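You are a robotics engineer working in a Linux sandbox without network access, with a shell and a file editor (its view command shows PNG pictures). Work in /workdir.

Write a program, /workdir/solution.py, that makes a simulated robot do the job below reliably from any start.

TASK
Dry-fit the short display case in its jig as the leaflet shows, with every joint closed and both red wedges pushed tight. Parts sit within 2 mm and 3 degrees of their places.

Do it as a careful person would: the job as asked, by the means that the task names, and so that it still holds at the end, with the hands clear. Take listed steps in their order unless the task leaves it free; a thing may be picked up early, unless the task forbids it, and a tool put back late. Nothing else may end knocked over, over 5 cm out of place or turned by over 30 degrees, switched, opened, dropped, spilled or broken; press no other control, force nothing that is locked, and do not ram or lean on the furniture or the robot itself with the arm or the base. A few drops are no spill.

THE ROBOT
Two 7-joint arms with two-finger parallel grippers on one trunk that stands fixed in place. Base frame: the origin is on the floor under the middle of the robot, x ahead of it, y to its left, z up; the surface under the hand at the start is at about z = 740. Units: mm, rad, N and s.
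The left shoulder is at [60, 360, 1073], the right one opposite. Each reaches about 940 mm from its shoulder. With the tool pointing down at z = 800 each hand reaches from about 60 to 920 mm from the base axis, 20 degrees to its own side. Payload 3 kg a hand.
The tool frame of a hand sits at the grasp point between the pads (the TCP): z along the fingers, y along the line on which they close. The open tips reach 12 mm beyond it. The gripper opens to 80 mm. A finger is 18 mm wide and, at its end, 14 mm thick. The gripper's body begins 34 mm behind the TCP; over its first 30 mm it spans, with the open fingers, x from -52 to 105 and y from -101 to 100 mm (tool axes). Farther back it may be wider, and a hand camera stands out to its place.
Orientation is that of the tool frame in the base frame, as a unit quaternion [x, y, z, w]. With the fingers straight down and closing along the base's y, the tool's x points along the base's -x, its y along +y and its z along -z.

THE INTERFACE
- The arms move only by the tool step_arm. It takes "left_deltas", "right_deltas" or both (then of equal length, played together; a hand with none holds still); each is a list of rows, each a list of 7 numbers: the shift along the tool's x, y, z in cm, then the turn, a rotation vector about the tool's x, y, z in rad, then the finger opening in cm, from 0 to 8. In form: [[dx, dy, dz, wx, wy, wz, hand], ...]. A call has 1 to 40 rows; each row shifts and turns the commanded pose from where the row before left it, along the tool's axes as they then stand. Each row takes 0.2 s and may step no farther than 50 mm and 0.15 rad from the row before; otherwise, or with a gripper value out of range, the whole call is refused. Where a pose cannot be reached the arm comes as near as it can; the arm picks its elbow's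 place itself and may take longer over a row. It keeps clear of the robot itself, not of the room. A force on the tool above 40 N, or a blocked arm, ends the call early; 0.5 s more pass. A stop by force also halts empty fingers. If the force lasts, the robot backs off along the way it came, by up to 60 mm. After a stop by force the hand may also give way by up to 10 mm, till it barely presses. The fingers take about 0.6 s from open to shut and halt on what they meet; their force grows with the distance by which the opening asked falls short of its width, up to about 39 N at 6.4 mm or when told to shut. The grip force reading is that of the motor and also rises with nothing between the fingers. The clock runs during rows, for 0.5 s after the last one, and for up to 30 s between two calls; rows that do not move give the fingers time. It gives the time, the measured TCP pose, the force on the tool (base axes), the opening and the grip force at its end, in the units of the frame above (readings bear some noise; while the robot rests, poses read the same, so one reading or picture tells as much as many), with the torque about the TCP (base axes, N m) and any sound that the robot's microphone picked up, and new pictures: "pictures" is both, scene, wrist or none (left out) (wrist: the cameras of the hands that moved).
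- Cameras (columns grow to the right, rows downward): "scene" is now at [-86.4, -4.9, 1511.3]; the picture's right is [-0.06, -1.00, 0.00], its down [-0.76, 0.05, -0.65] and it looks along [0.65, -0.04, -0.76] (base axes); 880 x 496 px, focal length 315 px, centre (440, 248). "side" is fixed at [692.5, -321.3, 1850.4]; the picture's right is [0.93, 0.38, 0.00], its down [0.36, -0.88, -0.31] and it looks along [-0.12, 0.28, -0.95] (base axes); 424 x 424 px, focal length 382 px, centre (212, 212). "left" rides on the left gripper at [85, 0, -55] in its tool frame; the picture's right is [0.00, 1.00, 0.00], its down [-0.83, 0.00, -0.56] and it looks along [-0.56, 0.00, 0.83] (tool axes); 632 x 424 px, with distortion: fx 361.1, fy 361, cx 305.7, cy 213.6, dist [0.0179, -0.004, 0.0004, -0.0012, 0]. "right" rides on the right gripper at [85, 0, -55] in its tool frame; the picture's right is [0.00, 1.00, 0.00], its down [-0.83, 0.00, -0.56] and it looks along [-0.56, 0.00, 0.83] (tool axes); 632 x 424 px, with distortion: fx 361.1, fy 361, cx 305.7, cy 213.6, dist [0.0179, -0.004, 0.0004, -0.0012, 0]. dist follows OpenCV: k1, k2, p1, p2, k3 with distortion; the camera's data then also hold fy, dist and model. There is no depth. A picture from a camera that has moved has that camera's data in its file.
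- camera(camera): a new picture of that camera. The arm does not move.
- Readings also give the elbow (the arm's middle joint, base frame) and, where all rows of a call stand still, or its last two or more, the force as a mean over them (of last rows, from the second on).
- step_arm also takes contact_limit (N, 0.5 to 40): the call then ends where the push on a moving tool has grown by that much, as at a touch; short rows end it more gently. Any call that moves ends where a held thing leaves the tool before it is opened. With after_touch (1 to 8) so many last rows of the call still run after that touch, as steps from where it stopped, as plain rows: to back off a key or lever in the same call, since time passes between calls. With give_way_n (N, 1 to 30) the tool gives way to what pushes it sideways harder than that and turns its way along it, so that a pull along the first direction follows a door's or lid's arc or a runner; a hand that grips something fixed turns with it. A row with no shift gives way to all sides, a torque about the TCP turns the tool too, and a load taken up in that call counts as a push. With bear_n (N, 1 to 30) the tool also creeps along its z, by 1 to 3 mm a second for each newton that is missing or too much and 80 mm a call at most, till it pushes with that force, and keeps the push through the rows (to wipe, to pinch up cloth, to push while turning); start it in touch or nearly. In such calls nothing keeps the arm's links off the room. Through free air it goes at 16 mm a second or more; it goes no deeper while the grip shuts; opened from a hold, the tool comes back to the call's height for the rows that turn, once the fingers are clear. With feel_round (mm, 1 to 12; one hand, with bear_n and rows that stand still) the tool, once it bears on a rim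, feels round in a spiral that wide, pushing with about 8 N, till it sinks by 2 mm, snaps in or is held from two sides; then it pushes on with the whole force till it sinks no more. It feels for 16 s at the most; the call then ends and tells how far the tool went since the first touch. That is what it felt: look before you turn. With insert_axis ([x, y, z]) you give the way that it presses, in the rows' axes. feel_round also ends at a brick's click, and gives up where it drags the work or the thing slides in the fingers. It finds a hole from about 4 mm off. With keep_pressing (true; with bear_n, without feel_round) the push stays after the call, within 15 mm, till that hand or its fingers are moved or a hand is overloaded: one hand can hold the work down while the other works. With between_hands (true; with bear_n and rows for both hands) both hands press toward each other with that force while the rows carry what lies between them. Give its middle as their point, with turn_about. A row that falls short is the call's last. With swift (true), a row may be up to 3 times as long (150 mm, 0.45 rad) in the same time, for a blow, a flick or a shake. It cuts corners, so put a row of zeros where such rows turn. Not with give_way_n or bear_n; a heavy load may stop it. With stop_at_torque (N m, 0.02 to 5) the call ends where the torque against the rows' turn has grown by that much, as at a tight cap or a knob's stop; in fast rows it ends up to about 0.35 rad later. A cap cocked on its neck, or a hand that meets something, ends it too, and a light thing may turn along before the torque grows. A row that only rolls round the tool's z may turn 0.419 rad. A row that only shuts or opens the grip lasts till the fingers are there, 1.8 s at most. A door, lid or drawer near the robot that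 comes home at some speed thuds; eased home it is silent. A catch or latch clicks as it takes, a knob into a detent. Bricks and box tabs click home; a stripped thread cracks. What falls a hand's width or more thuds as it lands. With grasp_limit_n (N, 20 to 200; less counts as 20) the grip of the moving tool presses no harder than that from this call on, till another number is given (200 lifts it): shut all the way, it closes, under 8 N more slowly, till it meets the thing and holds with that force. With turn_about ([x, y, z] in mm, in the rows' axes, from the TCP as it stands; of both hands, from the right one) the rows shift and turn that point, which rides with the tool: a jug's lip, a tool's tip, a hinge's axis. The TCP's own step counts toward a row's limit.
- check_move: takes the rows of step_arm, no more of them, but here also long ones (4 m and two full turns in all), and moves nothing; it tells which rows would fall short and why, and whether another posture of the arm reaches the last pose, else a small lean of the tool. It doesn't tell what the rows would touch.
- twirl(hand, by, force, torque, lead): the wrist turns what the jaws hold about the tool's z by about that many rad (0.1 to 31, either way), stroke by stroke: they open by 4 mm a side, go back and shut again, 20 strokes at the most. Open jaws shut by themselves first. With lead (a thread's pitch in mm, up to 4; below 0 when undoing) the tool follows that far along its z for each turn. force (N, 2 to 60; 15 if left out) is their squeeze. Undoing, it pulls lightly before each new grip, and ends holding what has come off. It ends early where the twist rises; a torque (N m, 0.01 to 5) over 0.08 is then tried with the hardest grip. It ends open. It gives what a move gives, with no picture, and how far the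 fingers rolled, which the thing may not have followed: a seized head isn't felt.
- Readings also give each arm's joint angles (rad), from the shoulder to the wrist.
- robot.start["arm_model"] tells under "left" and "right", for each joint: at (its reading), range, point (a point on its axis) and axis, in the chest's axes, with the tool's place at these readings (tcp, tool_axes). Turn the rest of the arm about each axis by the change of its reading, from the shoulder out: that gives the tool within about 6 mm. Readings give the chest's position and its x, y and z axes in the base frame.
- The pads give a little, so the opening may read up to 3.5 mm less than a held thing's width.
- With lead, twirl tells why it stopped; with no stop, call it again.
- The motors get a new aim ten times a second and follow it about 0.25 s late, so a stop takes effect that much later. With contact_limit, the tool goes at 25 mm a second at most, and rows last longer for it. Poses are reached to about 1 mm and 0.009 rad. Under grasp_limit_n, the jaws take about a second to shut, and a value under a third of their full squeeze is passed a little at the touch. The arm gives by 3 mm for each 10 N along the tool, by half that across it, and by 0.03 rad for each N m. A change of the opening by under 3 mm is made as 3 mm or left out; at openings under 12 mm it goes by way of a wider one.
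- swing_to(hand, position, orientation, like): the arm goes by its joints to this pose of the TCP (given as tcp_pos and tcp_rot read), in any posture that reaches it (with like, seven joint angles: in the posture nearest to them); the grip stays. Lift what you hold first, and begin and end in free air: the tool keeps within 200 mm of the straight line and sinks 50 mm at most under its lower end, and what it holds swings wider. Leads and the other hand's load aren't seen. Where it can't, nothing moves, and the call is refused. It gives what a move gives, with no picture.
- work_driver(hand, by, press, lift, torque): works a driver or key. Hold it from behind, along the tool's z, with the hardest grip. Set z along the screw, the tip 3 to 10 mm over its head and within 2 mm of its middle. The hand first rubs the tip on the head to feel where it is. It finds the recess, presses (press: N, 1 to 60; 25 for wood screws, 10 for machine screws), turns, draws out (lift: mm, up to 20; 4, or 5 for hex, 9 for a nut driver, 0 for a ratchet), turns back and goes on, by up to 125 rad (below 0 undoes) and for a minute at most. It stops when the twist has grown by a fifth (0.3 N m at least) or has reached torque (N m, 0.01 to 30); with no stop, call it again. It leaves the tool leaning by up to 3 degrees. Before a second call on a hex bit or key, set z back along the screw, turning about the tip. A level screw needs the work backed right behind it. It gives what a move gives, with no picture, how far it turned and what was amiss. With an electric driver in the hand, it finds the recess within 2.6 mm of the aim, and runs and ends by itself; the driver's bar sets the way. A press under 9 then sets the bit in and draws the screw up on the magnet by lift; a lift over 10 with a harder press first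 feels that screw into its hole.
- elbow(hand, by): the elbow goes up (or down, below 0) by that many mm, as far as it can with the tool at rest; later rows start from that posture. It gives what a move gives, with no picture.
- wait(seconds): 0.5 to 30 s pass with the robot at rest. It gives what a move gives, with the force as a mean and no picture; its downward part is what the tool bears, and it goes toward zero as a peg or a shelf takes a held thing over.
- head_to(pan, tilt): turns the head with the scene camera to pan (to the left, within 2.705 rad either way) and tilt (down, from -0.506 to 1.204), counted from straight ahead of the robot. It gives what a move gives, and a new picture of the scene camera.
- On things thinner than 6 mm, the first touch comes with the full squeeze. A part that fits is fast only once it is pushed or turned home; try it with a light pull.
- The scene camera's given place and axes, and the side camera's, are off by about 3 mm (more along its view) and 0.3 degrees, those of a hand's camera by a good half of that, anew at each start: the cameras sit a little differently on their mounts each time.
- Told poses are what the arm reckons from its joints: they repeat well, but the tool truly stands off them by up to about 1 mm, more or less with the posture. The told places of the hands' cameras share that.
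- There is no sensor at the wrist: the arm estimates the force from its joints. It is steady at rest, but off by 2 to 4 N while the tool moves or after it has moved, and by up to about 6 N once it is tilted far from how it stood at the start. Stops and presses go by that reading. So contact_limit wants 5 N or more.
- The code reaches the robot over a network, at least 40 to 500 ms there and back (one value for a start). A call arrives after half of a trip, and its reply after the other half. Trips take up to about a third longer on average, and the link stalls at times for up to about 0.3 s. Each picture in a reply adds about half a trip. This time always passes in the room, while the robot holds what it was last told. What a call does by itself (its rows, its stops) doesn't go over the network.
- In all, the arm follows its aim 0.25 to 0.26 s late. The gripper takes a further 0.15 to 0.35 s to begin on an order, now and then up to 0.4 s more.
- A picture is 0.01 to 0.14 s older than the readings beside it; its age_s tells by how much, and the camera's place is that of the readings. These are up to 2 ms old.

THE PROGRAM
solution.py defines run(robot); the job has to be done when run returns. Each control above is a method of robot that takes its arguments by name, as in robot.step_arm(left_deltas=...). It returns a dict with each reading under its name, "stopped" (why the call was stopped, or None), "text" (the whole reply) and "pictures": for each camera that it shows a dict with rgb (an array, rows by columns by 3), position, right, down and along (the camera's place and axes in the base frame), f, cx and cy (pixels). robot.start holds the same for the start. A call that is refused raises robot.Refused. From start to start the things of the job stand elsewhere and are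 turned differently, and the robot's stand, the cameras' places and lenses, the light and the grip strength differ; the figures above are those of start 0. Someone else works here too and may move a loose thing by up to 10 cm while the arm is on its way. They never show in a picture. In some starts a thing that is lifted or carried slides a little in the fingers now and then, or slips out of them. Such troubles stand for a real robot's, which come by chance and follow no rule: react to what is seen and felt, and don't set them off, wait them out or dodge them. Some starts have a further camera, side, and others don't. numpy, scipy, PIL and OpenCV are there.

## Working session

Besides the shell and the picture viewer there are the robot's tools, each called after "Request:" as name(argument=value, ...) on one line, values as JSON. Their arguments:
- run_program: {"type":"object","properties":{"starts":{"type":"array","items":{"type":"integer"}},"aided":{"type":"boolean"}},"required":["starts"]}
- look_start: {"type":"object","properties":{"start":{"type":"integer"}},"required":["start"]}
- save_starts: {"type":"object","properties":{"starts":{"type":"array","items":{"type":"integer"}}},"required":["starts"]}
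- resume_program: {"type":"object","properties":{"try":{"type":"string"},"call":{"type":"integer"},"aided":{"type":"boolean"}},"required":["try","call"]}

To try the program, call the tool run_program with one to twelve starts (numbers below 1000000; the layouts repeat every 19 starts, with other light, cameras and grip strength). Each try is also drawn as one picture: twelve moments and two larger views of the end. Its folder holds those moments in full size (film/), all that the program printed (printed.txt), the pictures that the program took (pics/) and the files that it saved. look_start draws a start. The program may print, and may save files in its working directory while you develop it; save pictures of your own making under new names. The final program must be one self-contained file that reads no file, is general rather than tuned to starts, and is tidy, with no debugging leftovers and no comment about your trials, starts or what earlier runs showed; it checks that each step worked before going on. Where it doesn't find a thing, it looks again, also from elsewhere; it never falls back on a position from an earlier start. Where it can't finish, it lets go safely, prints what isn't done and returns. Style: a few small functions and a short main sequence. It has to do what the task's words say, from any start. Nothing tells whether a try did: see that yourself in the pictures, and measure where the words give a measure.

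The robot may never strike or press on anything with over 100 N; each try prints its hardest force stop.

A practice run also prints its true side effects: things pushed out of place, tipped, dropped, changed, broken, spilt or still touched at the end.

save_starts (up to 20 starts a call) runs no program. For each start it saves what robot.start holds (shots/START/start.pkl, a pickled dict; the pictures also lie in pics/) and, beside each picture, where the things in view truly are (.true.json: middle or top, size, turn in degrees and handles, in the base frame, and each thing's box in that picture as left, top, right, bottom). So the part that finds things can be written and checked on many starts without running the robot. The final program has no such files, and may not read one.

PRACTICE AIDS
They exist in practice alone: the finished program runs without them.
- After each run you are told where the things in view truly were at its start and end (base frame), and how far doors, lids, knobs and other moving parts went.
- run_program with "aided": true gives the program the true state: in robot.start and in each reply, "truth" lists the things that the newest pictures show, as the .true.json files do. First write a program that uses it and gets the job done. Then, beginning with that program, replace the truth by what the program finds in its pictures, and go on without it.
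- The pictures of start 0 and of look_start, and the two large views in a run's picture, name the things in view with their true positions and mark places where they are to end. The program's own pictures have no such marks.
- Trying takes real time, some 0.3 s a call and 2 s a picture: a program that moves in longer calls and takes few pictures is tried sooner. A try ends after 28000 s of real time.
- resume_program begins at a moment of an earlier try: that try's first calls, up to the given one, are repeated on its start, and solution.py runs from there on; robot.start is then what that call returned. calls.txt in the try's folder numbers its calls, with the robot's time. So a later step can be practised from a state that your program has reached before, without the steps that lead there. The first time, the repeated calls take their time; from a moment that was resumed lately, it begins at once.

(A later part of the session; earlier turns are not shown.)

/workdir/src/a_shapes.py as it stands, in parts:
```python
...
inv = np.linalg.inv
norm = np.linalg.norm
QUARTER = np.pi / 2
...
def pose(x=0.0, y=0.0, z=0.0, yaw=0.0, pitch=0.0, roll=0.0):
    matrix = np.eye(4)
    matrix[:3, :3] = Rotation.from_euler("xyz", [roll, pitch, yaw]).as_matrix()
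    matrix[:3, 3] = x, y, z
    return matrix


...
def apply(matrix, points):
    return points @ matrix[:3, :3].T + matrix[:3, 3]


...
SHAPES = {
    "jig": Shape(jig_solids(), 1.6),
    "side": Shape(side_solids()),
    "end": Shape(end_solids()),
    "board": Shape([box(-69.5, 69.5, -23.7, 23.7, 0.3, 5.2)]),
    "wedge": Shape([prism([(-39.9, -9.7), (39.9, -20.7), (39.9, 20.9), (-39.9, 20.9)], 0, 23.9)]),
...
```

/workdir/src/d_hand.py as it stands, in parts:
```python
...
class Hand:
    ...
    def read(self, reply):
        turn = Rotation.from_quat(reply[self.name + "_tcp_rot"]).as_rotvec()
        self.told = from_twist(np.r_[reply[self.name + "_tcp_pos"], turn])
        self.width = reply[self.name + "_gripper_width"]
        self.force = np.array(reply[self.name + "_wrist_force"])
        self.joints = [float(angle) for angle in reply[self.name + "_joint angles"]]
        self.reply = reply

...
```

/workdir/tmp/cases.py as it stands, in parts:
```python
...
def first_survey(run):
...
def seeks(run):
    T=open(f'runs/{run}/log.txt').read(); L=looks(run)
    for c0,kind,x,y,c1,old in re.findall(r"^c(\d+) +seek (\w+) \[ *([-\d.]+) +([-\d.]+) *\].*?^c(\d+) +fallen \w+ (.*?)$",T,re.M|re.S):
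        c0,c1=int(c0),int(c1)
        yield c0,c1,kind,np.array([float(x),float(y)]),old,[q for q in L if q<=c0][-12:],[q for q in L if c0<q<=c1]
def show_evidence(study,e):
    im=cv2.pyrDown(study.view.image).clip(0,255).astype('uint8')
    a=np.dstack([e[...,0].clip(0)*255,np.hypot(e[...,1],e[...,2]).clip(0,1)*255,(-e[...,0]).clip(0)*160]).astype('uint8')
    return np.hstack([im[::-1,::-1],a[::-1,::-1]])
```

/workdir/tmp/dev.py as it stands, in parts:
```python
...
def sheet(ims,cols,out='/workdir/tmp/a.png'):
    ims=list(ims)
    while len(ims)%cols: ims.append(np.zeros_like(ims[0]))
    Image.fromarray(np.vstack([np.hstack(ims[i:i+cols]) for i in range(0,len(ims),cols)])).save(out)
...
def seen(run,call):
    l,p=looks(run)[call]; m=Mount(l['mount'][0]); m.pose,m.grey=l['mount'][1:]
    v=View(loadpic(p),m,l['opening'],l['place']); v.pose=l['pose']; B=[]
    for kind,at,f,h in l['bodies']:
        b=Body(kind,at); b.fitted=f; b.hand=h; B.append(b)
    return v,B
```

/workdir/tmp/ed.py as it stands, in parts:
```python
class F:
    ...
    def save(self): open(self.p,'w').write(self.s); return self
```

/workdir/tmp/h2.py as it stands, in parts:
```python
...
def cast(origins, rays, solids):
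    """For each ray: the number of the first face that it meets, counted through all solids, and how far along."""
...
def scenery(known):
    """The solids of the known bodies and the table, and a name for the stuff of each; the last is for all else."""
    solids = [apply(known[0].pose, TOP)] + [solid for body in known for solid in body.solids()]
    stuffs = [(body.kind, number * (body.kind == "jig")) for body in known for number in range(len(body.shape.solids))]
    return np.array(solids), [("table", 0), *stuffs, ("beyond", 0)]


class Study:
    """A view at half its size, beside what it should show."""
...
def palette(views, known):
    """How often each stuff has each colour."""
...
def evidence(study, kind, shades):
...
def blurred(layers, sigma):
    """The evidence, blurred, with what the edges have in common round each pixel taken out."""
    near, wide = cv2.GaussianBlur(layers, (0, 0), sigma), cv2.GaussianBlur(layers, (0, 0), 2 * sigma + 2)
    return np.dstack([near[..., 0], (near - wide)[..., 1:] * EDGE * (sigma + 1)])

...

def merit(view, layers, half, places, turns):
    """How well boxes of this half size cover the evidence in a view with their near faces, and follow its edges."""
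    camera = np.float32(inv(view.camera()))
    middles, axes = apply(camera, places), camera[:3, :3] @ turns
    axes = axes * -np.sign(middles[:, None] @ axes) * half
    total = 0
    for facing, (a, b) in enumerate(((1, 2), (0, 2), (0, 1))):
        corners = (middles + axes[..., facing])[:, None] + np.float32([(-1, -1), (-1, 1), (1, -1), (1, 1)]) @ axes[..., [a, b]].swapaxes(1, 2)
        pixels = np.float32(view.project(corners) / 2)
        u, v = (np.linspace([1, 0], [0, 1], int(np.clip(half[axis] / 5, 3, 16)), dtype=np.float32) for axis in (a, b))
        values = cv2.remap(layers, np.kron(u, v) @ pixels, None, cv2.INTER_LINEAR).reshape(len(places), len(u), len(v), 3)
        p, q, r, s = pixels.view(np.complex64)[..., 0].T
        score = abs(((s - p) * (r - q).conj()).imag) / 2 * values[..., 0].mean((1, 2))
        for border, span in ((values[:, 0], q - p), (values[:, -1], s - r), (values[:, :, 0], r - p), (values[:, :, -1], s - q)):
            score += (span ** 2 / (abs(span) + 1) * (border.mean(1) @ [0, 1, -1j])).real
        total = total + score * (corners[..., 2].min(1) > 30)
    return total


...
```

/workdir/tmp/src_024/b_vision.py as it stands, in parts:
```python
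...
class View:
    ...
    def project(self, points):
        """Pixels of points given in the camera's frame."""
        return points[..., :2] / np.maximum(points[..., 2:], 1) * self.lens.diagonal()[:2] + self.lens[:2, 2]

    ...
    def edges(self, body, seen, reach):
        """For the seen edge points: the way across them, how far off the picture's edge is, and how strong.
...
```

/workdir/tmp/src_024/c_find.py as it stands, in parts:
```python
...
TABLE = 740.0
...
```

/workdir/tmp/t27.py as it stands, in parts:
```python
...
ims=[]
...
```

View /workdir/tmp/a.png

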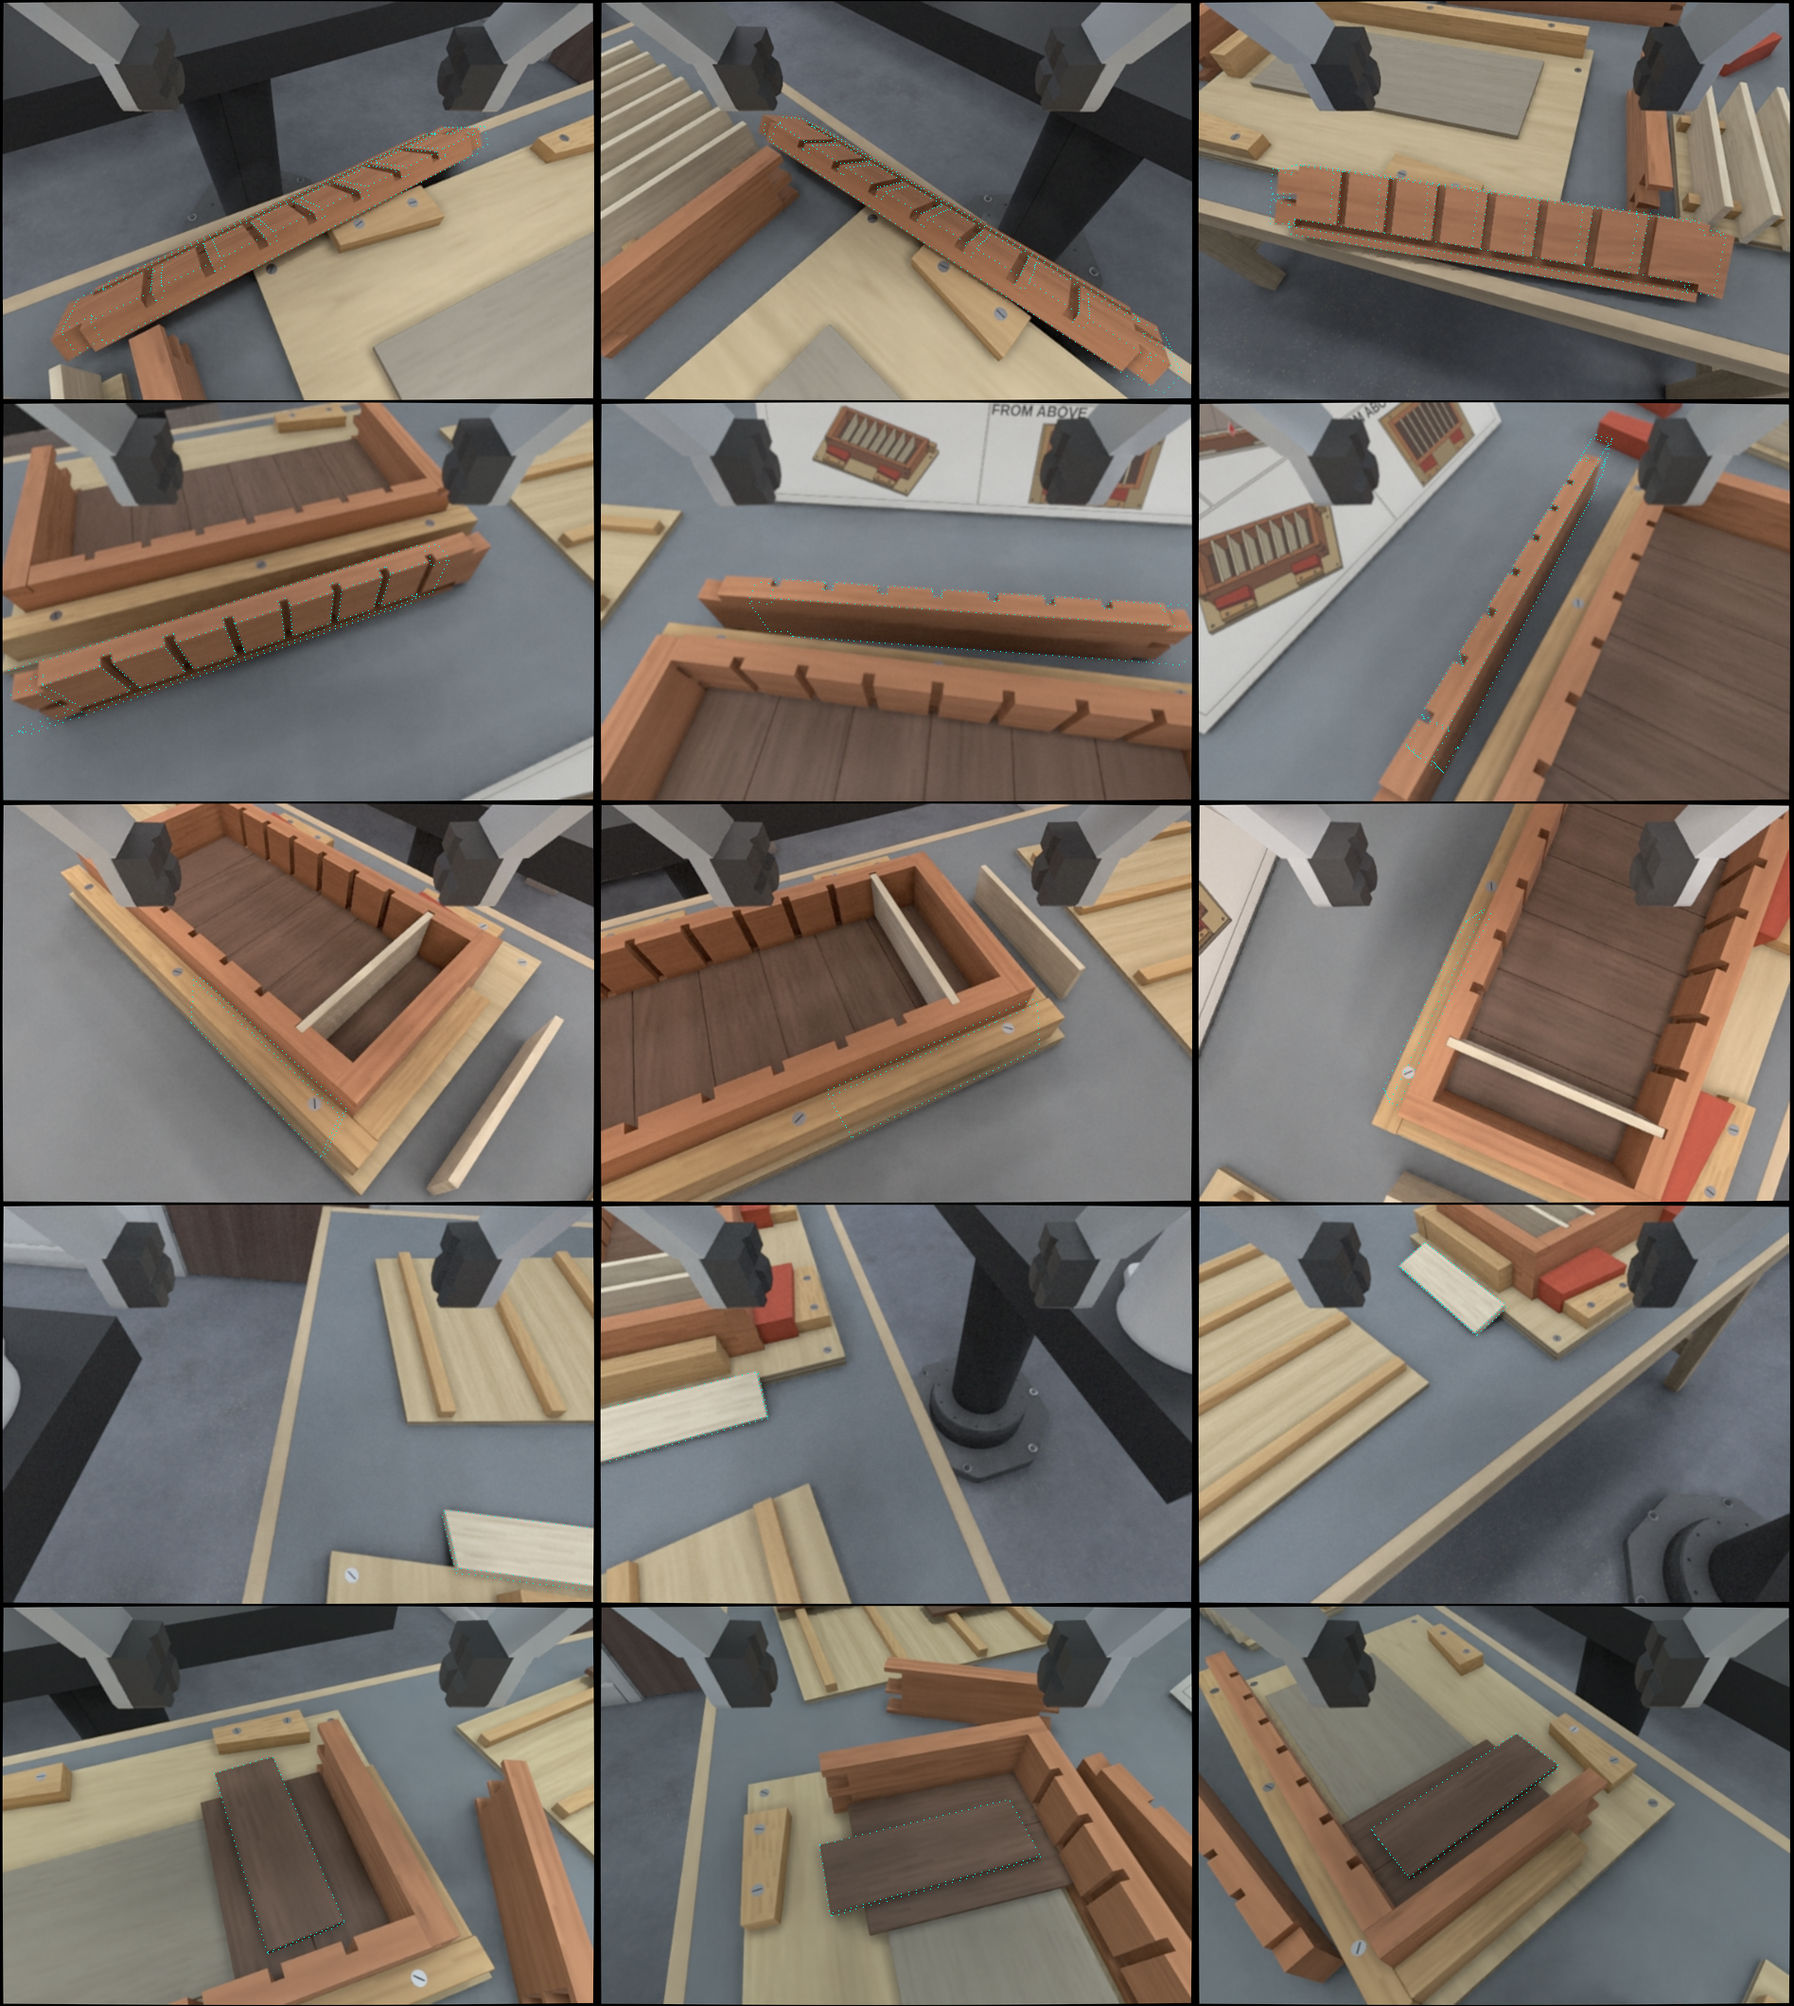

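```bash
cd /workdir; python - <<'EOF'
s=open('tmp/h2.py').read()
i=s.index('def merit(')
s=s[:i]+'''def lattice(half, inset):
    """Weights of a span's two ends for points along it: the ends themselves, and others from an inset on."""
    first = min(inset / half / 2, 0.25)
    shares = np.r_[0, np.linspace(first, 1 - first, int(np.clip(half / 5, 2, 14))), 1]
    return np.float32(np.c_[1 - shares, shares])


def merit(view, layers, half, inset, places, turns):
    """How well boxes of this half size cover the evidence in a view with their near faces, and follow its edges."""
    camera = np.float32(inv(view.camera()))
    middles, axes = apply(camera, places), camera[:3, :3] @ turns
    axes = axes * -np.sign(middles[:, None] @ axes) * half
    total = 0
    for facing, (a, b) in enumerate(((1, 2), (0, 2), (0, 1))):
        corners = (middles + axes[..., facing])[:, None] + np.float32([(-1, -1), (-1, 1), (1, -1), (1, 1)]) @ axes[..., [a, b]].swapaxes(1, 2)
        pixels, u, v = np.float32(view.project(corners) / 2), lattice(half[a], inset), lattice(half[b], inset)
        values = cv2.remap(layers, np.kron(u, v) @ pixels, None, cv2.INTER_LINEAR).reshape(len(places), len(u), len(v), 3)
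        p, q, r, s = pixels.view(np.complex64)[..., 0].T
        score = abs(((s - p) * (r - q).conj()).imag) / 2 * values[:, 1:-1, 1:-1, 0].mean((1, 2))
        for border, span in ((values[:, 0], q - p), (values[:, -1], s - r), (values[:, :, 0], r - p), (values[:, :, -1], s - q)):
            score += (span ** 2 / (abs(span) + 1) * (border[:, 1:-1].mean(1) @ [0, 1, -1j])).real
        total = total + score * (corners[..., 2].min(1) > 30)
    return total


def hunt(views, kind, known, shades, corner, span):
    """The poses of its middle in which a part, however it lies, best bears out the evidence: a random search."""
    shape, random, count = SHAPES[kind], np.random.default_rng(), 12000
    half = np.float32(shape.high - shape.low) / 2
    studies = [(view, evidence(Study(view, known), kind, shades)) for view in views]
    angles = random.uniform(-1, 1, (count, 3)) * [np.pi, 0.5, np.pi]
    angles[::2, :2] = (angles[::2, :2] / QUARTER).round() * QUARTER
    turns = Rotation.from_euler("xyz", angles).as_matrix()
    places = np.c_[corner + random.uniform(0, 1, (count, 2)) * span, np.full(count, TABLE + 100)]
    depths = cast(places, np.tile([0.0, 0, -1], (count, 1)), scenery(known)[0])[1]
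    places[:, 2] += abs(turns[:, 2]) @ half - depths.clip(0, 100)
    radii = half[[[1, 2], [0, 2], [0, 1]]].max(1)
    for stride, rounds, brood, kept in ((12, 1, 1, 1000), (12, 10, 2, 300), (6, 10, 4, 100), (3, 12, 10, 30), (1.5, 12, 20, 30)):
        fields = [(view, blurred(layers, stride / 3)) for view, layers in studies]
        for _ in range(rounds):
            steps = random.normal(size=(brood, len(places), 6)) * stride * random.lognormal(-0.7, 1, (brood, len(places), 1))
            steps *= (random.uniform(size=steps.shape) < 0.5) * (np.arange(brood) > 0)[:, None, None]
            moved = (places + (turns @ steps[..., :3, None])[..., 0]).reshape(-1, 3)
            turned = np.tile(turns, (brood, 1, 1)) @ Rotation.from_rotvec(steps[..., 3:].reshape(-1, 3) / radii).as_matrix()
            scores = sum(merit(view, layers, half, stride / 2 + 1, np.float32(moved), np.float32(turned)) for view, layers in fields)
            scores -= 1e6 * (moved[:, 2] - abs(turned[:, 2]) @ half < TABLE - 4)
            best = scores.reshape(brood, -1).argmax(0) * len(places) + np.arange(len(places))
            places, turns, scores = moved[best], turned[best], scores[best]
        best = np.argsort(-scores)[:kept]
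        places, turns, scores = places[best], turns[best], scores[best]
    poses = []
    for place, turn, score in zip(places, turns, scores):
        at = pose(*place)
        at[:3, :3] = turn
        if len(poses) < 4 and all(norm((at - other)[:3, 3]) + 25 * norm(abs(at[:3, :3].T @ other[:3, :3]) - np.eye(3)) > 6 for other in poses):
            poses.append(at); SC.append(round(score))
    return poses
SC=[]
'''
open('tmp/h2.py','w').write(s)
EOF
export OMP_NUM_THREADS=1; (python tmp/t27.py $(ls runs | grep -E "^02[23]") > tmp/o1.txt 2>&1 &) ; timeout 560 python tmp/t27.py 024_start34 024_start35 024_start38 024_start39 024_start40 024_start41 024_start43 024_start33; grep -E "still there|TROUBLE" runs/024_start39/log.txt | awk '$1>"c880"' | head -8 | cut -c1-150
```

```text
024 34 85 side was 0.44 now 0.4 [431.  -6. 753.] up [ 0.   -0.95  0.32] off 173.3 19.5 14002 [33643, 33146] 13 6 s
024 34 110 end was 0.95 now 0.95 [ 559. -138.  766.] up [-0.  0. -1.] off 20.6 0.4 26142 [22815, 20903] 12 7 s
024 34 297 side was 0.7 now 0.88 [734. 142. 766.] up [ 0. -0.  1.] off 6.0 18.9 14320 [28252, 28188] 12 6 s
024 35 318 side was 0.95 now 0.59 [671. 152. 767.] up [-0.  0. -1.] off 27.1 27.4 16388 [33639, 32610] 12 6 s
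024 38 232 board was 0.91 now 0.9 [546. 497. 759.] up [-0.   -0.01 -1.  ] off 2.0 1.2 3536 [23942] 12 6 s
024 38 286 board was 0.99 now 0.99 [529. 264. 743.] up [ 0.   -0.01  1.  ] off 0.9 1.8 7958 [22423, 18369] 13 6 s
024 39 206 board was 0.94 now 0.94 [677. 443. 758.] up [-0.    0.01 -1.  ] off 1.3 0.7 7532 [25117] 12 5 s
024 39 281 board was 0.96 now 0.93 [512. 540. 758.] up [0. 0. 1.] off 2.0 1.1 5731 [24116] 11 6 s
024 39 508 divider was 0.97 now 0.97 [540. 266. 760.] up [-0.    0.01 -1.  ] off 8.2 0.4 3333 [6782, 6055] 11 6 s
024 39 575 divider was 0.95 now 0.95 [541. 266. 760.] up [ 0. -0. -1.] off 6.2 0.8 2728 [7918, 7345] 12 6 s
024 40 322 side was 0.48 now 0.71 [770.  67. 767.] up [ 0.   -0.01  1.  ] off 51.2 14.9 8464 [31245, 31093] 13 6 s
024 40 509 wedge was 0.94 now 0.94 [ 911. -172.  752.] up [-0.    0.02  1.  ] off 6.0 6.2 1430 [5894, 5697] 9 5 s
024 41 105 end was 0.96 now 0.95 [529. 196. 777.] up [ 0.   -0.89  0.46] off 6.0 0.6 6981 [28641, 25692] 12 6 s
024 41 480 divider was 0.97 now 0.98 [541. 315. 760.] up [ 0.    0.01 -1.  ] off 12.1 0.6 4480 [8821, 8089] 11 5 s
024 41 547 divider was 0.97 now 0.97 [464. 315. 760.] up [-0. -0.  1.] off 2.6 0.5 4254 [11674, 10917] 11 6 s
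024 41 601 divider was 0.98 now 0.93 [530. 230. 790.] up [ 0.32 -0.95 -0.01] off 18.7 0.5 5617 [23380, 20898] 10 5 s
024 43 321 side was 0.97 now 0.73 [718.  70. 766.] up [ 0. -0.  1.] off 3.3 15.1 15997 [32913, 32724] 12 6 s
024 33 395 divider was 0.96 now 0.94 [518. 265. 760.] up [ 0.  0. -1.] off 22.4 0.3 2426 [11062, 9904] 11 5 s
024 33 462 divider was 0.95 now 0.95 [590. 265. 760.] up [ 0.  0. -1.] off 16.7 0.3 4462 [9218, 8374] 11 5 s
024 33 596 divider was 0.92 now 0.94 [590. 265. 760.] up [0.   0.01 1.  ] off 25.1 0.8 2751 [7358, 6168] 10 5 s
c901 TROUBLE a divider does not go into its housings [('divider', '(539.72,129.33,813.67 yaw 0.12 tilt -0.00,-11.94)', 5.0)]
c932   still there? divider False (505.83,-391.83,749.36 yaw -0.48 tilt 0.02,-0.03) 0.92 2.6
c932   still there? divider False (506.73,-271.88,749.53 yaw -0.57 tilt 0.02,0.05) 0.9 3.1
c932   still there? divider False (506.00,-361.91,749.47 yaw -0.46 tilt 0.01,-0.03) 0.95 2.8
c932   still there? divider False (506.48,-301.96,749.79 yaw -0.55 tilt 0.00,0.02) 0.97 3.0
c932   still there? divider False (506.24,-331.91,749.59 yaw -0.54 tilt 0.01,-0.03) 0.97 3.0
c989 TROUBLE a divider was not found []
```

```bash
cd /workdir; python - <<'EOF'
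s=open('tmp/h2.py').read()
a=s.index("        pixels, u, v = np.float32"); b=s.index("    return total")
s=s[:a]+'''        pixels, u, v = np.float32(view.project(corners) / 2), lattice(half[a], inset), lattice(half[b], inset)
        values = cv2.remap(layers, np.kron(u, v) @ pixels, None, cv2.INTER_LINEAR).reshape(len(places), len(u), len(v), 3)
        p, q, r, s = pixels.view(np.complex64)[..., 0].T
        areas = abs((np.c_[r - p, s - q, r - p, s - q] * np.c_[q - p, q - p, s - r, s - r].conj()).imag)
        score = (areas @ np.kron(u[1:-1], v[1:-1]).T * values[:, 1:-1, 1:-1, 0].reshape(len(places), -1)).mean(1)
        for border, span in ((values[:, 0], q - p), (values[:, -1], s - r), (values[:, :, 0], r - p), (values[:, :, -1], s - q)):
            score += (span ** 2 / (abs(span) + 1) * (border[:, 1:-1].mean(1) @ [0, 1, -1j])).real
        total = total + score * (corners[..., 2].min(1) > 30) * ((corners[:, 0] * axes[..., facing]).sum(1) < 0)
'''+s[b:]
open('tmp/h2.py','w').write(s)
EOF
cat tmp/o1.txt | cut -c1-130; export OMP_NUM_THREADS=1; python tmp/t27.py 024_start34:85,297 024_start35:318 024_start40:322 024_start43:321
cat > tmp/t28.py <<'EOF'
for f in ('dev','h2','cases'): exec(open(f'/workdir/tmp/{f}.py').read())
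run='024_start39'; V,B,racks=first_survey(run); shades=palette(V,B+racks); ims=[]
for c0,c1,kind,p,old,scan,circle in seeks(run):
    if c1==975:
        known=seen(run,circle[-1])[1]
        for q in scan[6:9]+scan[10:11]:
            v=seen(run,q)[0]; s=Study(v,known+racks); ims.append(cv2.resize(show_evidence(s,evidence(s,kind,shades)),None,fx=1.5,fy=1.5))
sheet(ims,2)
EOF
python tmp/t28.py && echo OK
```

```text
022 0 100 end was 0.93 now 0.94 [476. 257. 748.] up [-0. -1.  0.] off 5.6 2.6 6392 [22708, 19898] 13 6 s
022 0 280 divider was 0.64 now 0.78 [874. 348. 743.] up [ 0.   -1.    0.04] off 1.9 1.7 3274 [11434, 9003] 11 6 s
022 0 319 divider was 0.92 now 0.93 [875. 348. 743.] up [-0.   -1.    0.01] off 0.9 1.1 3062 [17495, 14911] 13 5 s
022 0 400 side was 0.37 now 0.92 [ 776. -244.  748.] up [ 0.   -1.    0.01] off 50.7 16.4 8985 [40157, 39435] 12 6 s
022 13 99 end was 0.95 now 0.93 [ 874. -471.  748.] up [ 0. -1. -0.] off 1.4 1.4 3299 [24225, 21857] 13 6 s
022 8 99 end was 0.98 now 0.98 [ 698. -270.  748.] up [ 0. -1. -0.] off 15.5 1.5 10529 [26849, 23094] 14 6 s
022 8 157 end was 0.97 now 0.98 [ 650. -247.  748.] up [-0. -1. -0.] off 6.7 1.5 8109 [27545, 23864] 12 6 s
023 20 86 side was 0.74 now 0.7 [610.  51. 778.] up [0.   0.01 1.  ] off 20.6 31.0 10898 [30522, 29394] 12 6 s
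023 20 235 board was 0.98 now 0.98 [508. 286. 743.] up [-0. -0. -1.] off 1.9 1.4 5604 [21215, 17476] 11 6 s
023 21 105 end was 0.82 now 0.8 [660. 268. 766.] up [ 0. -0. -1.] off 3.0 1.3 8051 [15972, 15052] 14 6 s
023 21 302 end was 0.81 now 0.74 [611. 213. 778.] up [ 0.    0.02 -1.  ] off 3.5 1.1 5530 [16347, 15906] 12 6 s
023 21 390 end was 0.89 now 0.88 [606. 324. 748.] up [ 0.  1. -0.] off 2.3 2.9 8280 [19465, 17818] 12 6 s
023 21 441 end was 0.0 now 0.92 [649.  52. 766.] up [-0.    1.    0.01] off 3.8 1.3 10984 [22809, 22410] 12 6 s
023 22 185 board was 0.0 now 0.96 [520. 200. 766.] up [ 0. -0. -1.] off 1.0 0.2 2865 [9249, 5720] 11 5 s
023 22 618 wedge was 0.91 now 0.91 [ 769. -109.  752.] up [ 0. -0.  1.] off 6.7 1.6 2716 [8426, 7203] 10 4 s
023 22 671 wedge was 0.97 now 0.95 [442.  63. 777.] up [0.16 0.93 0.32] off 8.7 11.0 2239 [9212, 9026] 9 5 s
023 23 126 end was 0.9 now 0.9 [516. 237. 766.] up [ 0. -0. -1.] off 9.0 0.6 5000 [19730, 18327] 12 6 s
023 23 246 board was 0.0 now 0.93 [526.  95. 761.] up [ 0.01 -0.   -1.  ] off 1.0 0.7 10328 [25384] 11 5 s
Traceback (most recent call last):
  File "/workdir/tmp/t27.py", line 13, in <module>
    SC.clear(); P1=hunt(V,kind,known+racks,shades,NEAR_RIGHT,FAR_LEFT-NEAR_RIGHT); s1=SC[0]; t1=time.time()-t; foot=pose(*-SHAPES[
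                   ~~~~^^^^^^^^^^^^^^^^^^^^^^^^^^^^^^^^^^^^^^^^^^^^^^^^^^^^^^^^^^
  File "<string>", line 103, in hunt
  File "<string>", line 38, in __init__
TypeError: unsupported operand type(s) for /: 'float' and 'NoneType'
024 34 85 side was 0.44 now 0.69 [432. -29. 762.] up [ 0.   -0.78  0.62] off 9.0 10.9 11848 [40440, 40138] 11 6 s
024 34 297 side was 0.7 now 0.79 [734. 142. 766.] up [ 0. -0.  1.] off 25.5 23.1 10340 [28538, 28385] 10 7 s
024 35 318 side was 0.95 now 0.58 [671. 150. 766.] up [-0.   -0.01  1.  ] off 100.8 6.4 5563 [32115, 31597] 11 6 s
024 40 322 side was 0.48 now 0.71 [770.  67. 767.] up [ 0.   -0.01  1.  ] off 37.9 13.7 10148 [31670, 31104] 12 6 s
024 43 321 side was 0.97 now 0.73 [718.  70. 766.] up [ 0. -0.  1.] off 24.7 14.4 15117 [33156, 32955] 12 7 s
OK
```

```bash
cd /workdir; cat > tmp/t29.py <<'EOF'
for f in ('dev','h2','cases'): exec(open(f'/workdir/tmp/{f}.py').read())
run='024_start43'; V,B,racks=first_survey(run); shades=palette(V,B+racks); ims=[]
for c0,c1,kind,p,old,scan,circle in seeks(run):
    if c1==321:
        print(old); n=[float(v) for v in re.findall(r'[-\d.]+',old)]
        known=seen(run,circle[-1])[1]; at=pose(*n[:3],np.radians(n[3]))@pose(*SHAPES[kind].middle); half=np.float32(SHAPES[kind].high-SHAPES[kind].low)/2
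        P=np.float32([(at@pose(x))[:3,3] for x in range(-30,31,5)]); T=np.float32([at[:3,:3]]*len(P))
        for q in circle:
            v=seen(run,q)[0]; s=Study(v,known+racks); e=evidence(s,kind,shades); ims.append(show_evidence(s,e))
            print(merit(v,blurred(e,1),half,2.5,P,T).round())
sheet(ims,3)
EOF
cp tmp/a.png tmp/b.png; python tmp/t29.py && python -c "
from PIL import Image; import numpy as np
a,b=[np.array(Image.open(f'tmp/{n}.png')) for n in 'ab']; w=min(a.shape[1],b.shape[1]); Image.fromarray(np.vstack([a[:,:w],b[:,:w]])).save('tmp/a.png')"
```

```text
(718.43,64.30,739.83 yaw 92.50 tilt -0.01,-0.18) 0.97
[5313. 4688. 4719. 5969. 6028. 5086. 6074. 6191. 5945. 5491. 6162. 5949. 4877.]
[6287. 6279. 6102. 6159. 6869. 6917. 6158. 6250. 6189. 6109. 5777. 6782. 6886.]
[2941. 3145. 3562. 3048. 3006. 3255. 2556. 3283. 3480. 3422. 3483. 3567. 2983.]
[3760. 4108. 4164. 4301. 3741. 4173. 3971. 4109. 4121. 3861. 4367. 3837. 4107.]
[4849. 4823. 5914. 5296. 5757. 5522. 5450. 5877. 5218. 5914. 5426. 5225. 5086.]
[4359. 4562. 4392. 4542. 4780. 3680. 3956. 4205. 3842. 4387. 4376. 3690. 4179.]
```

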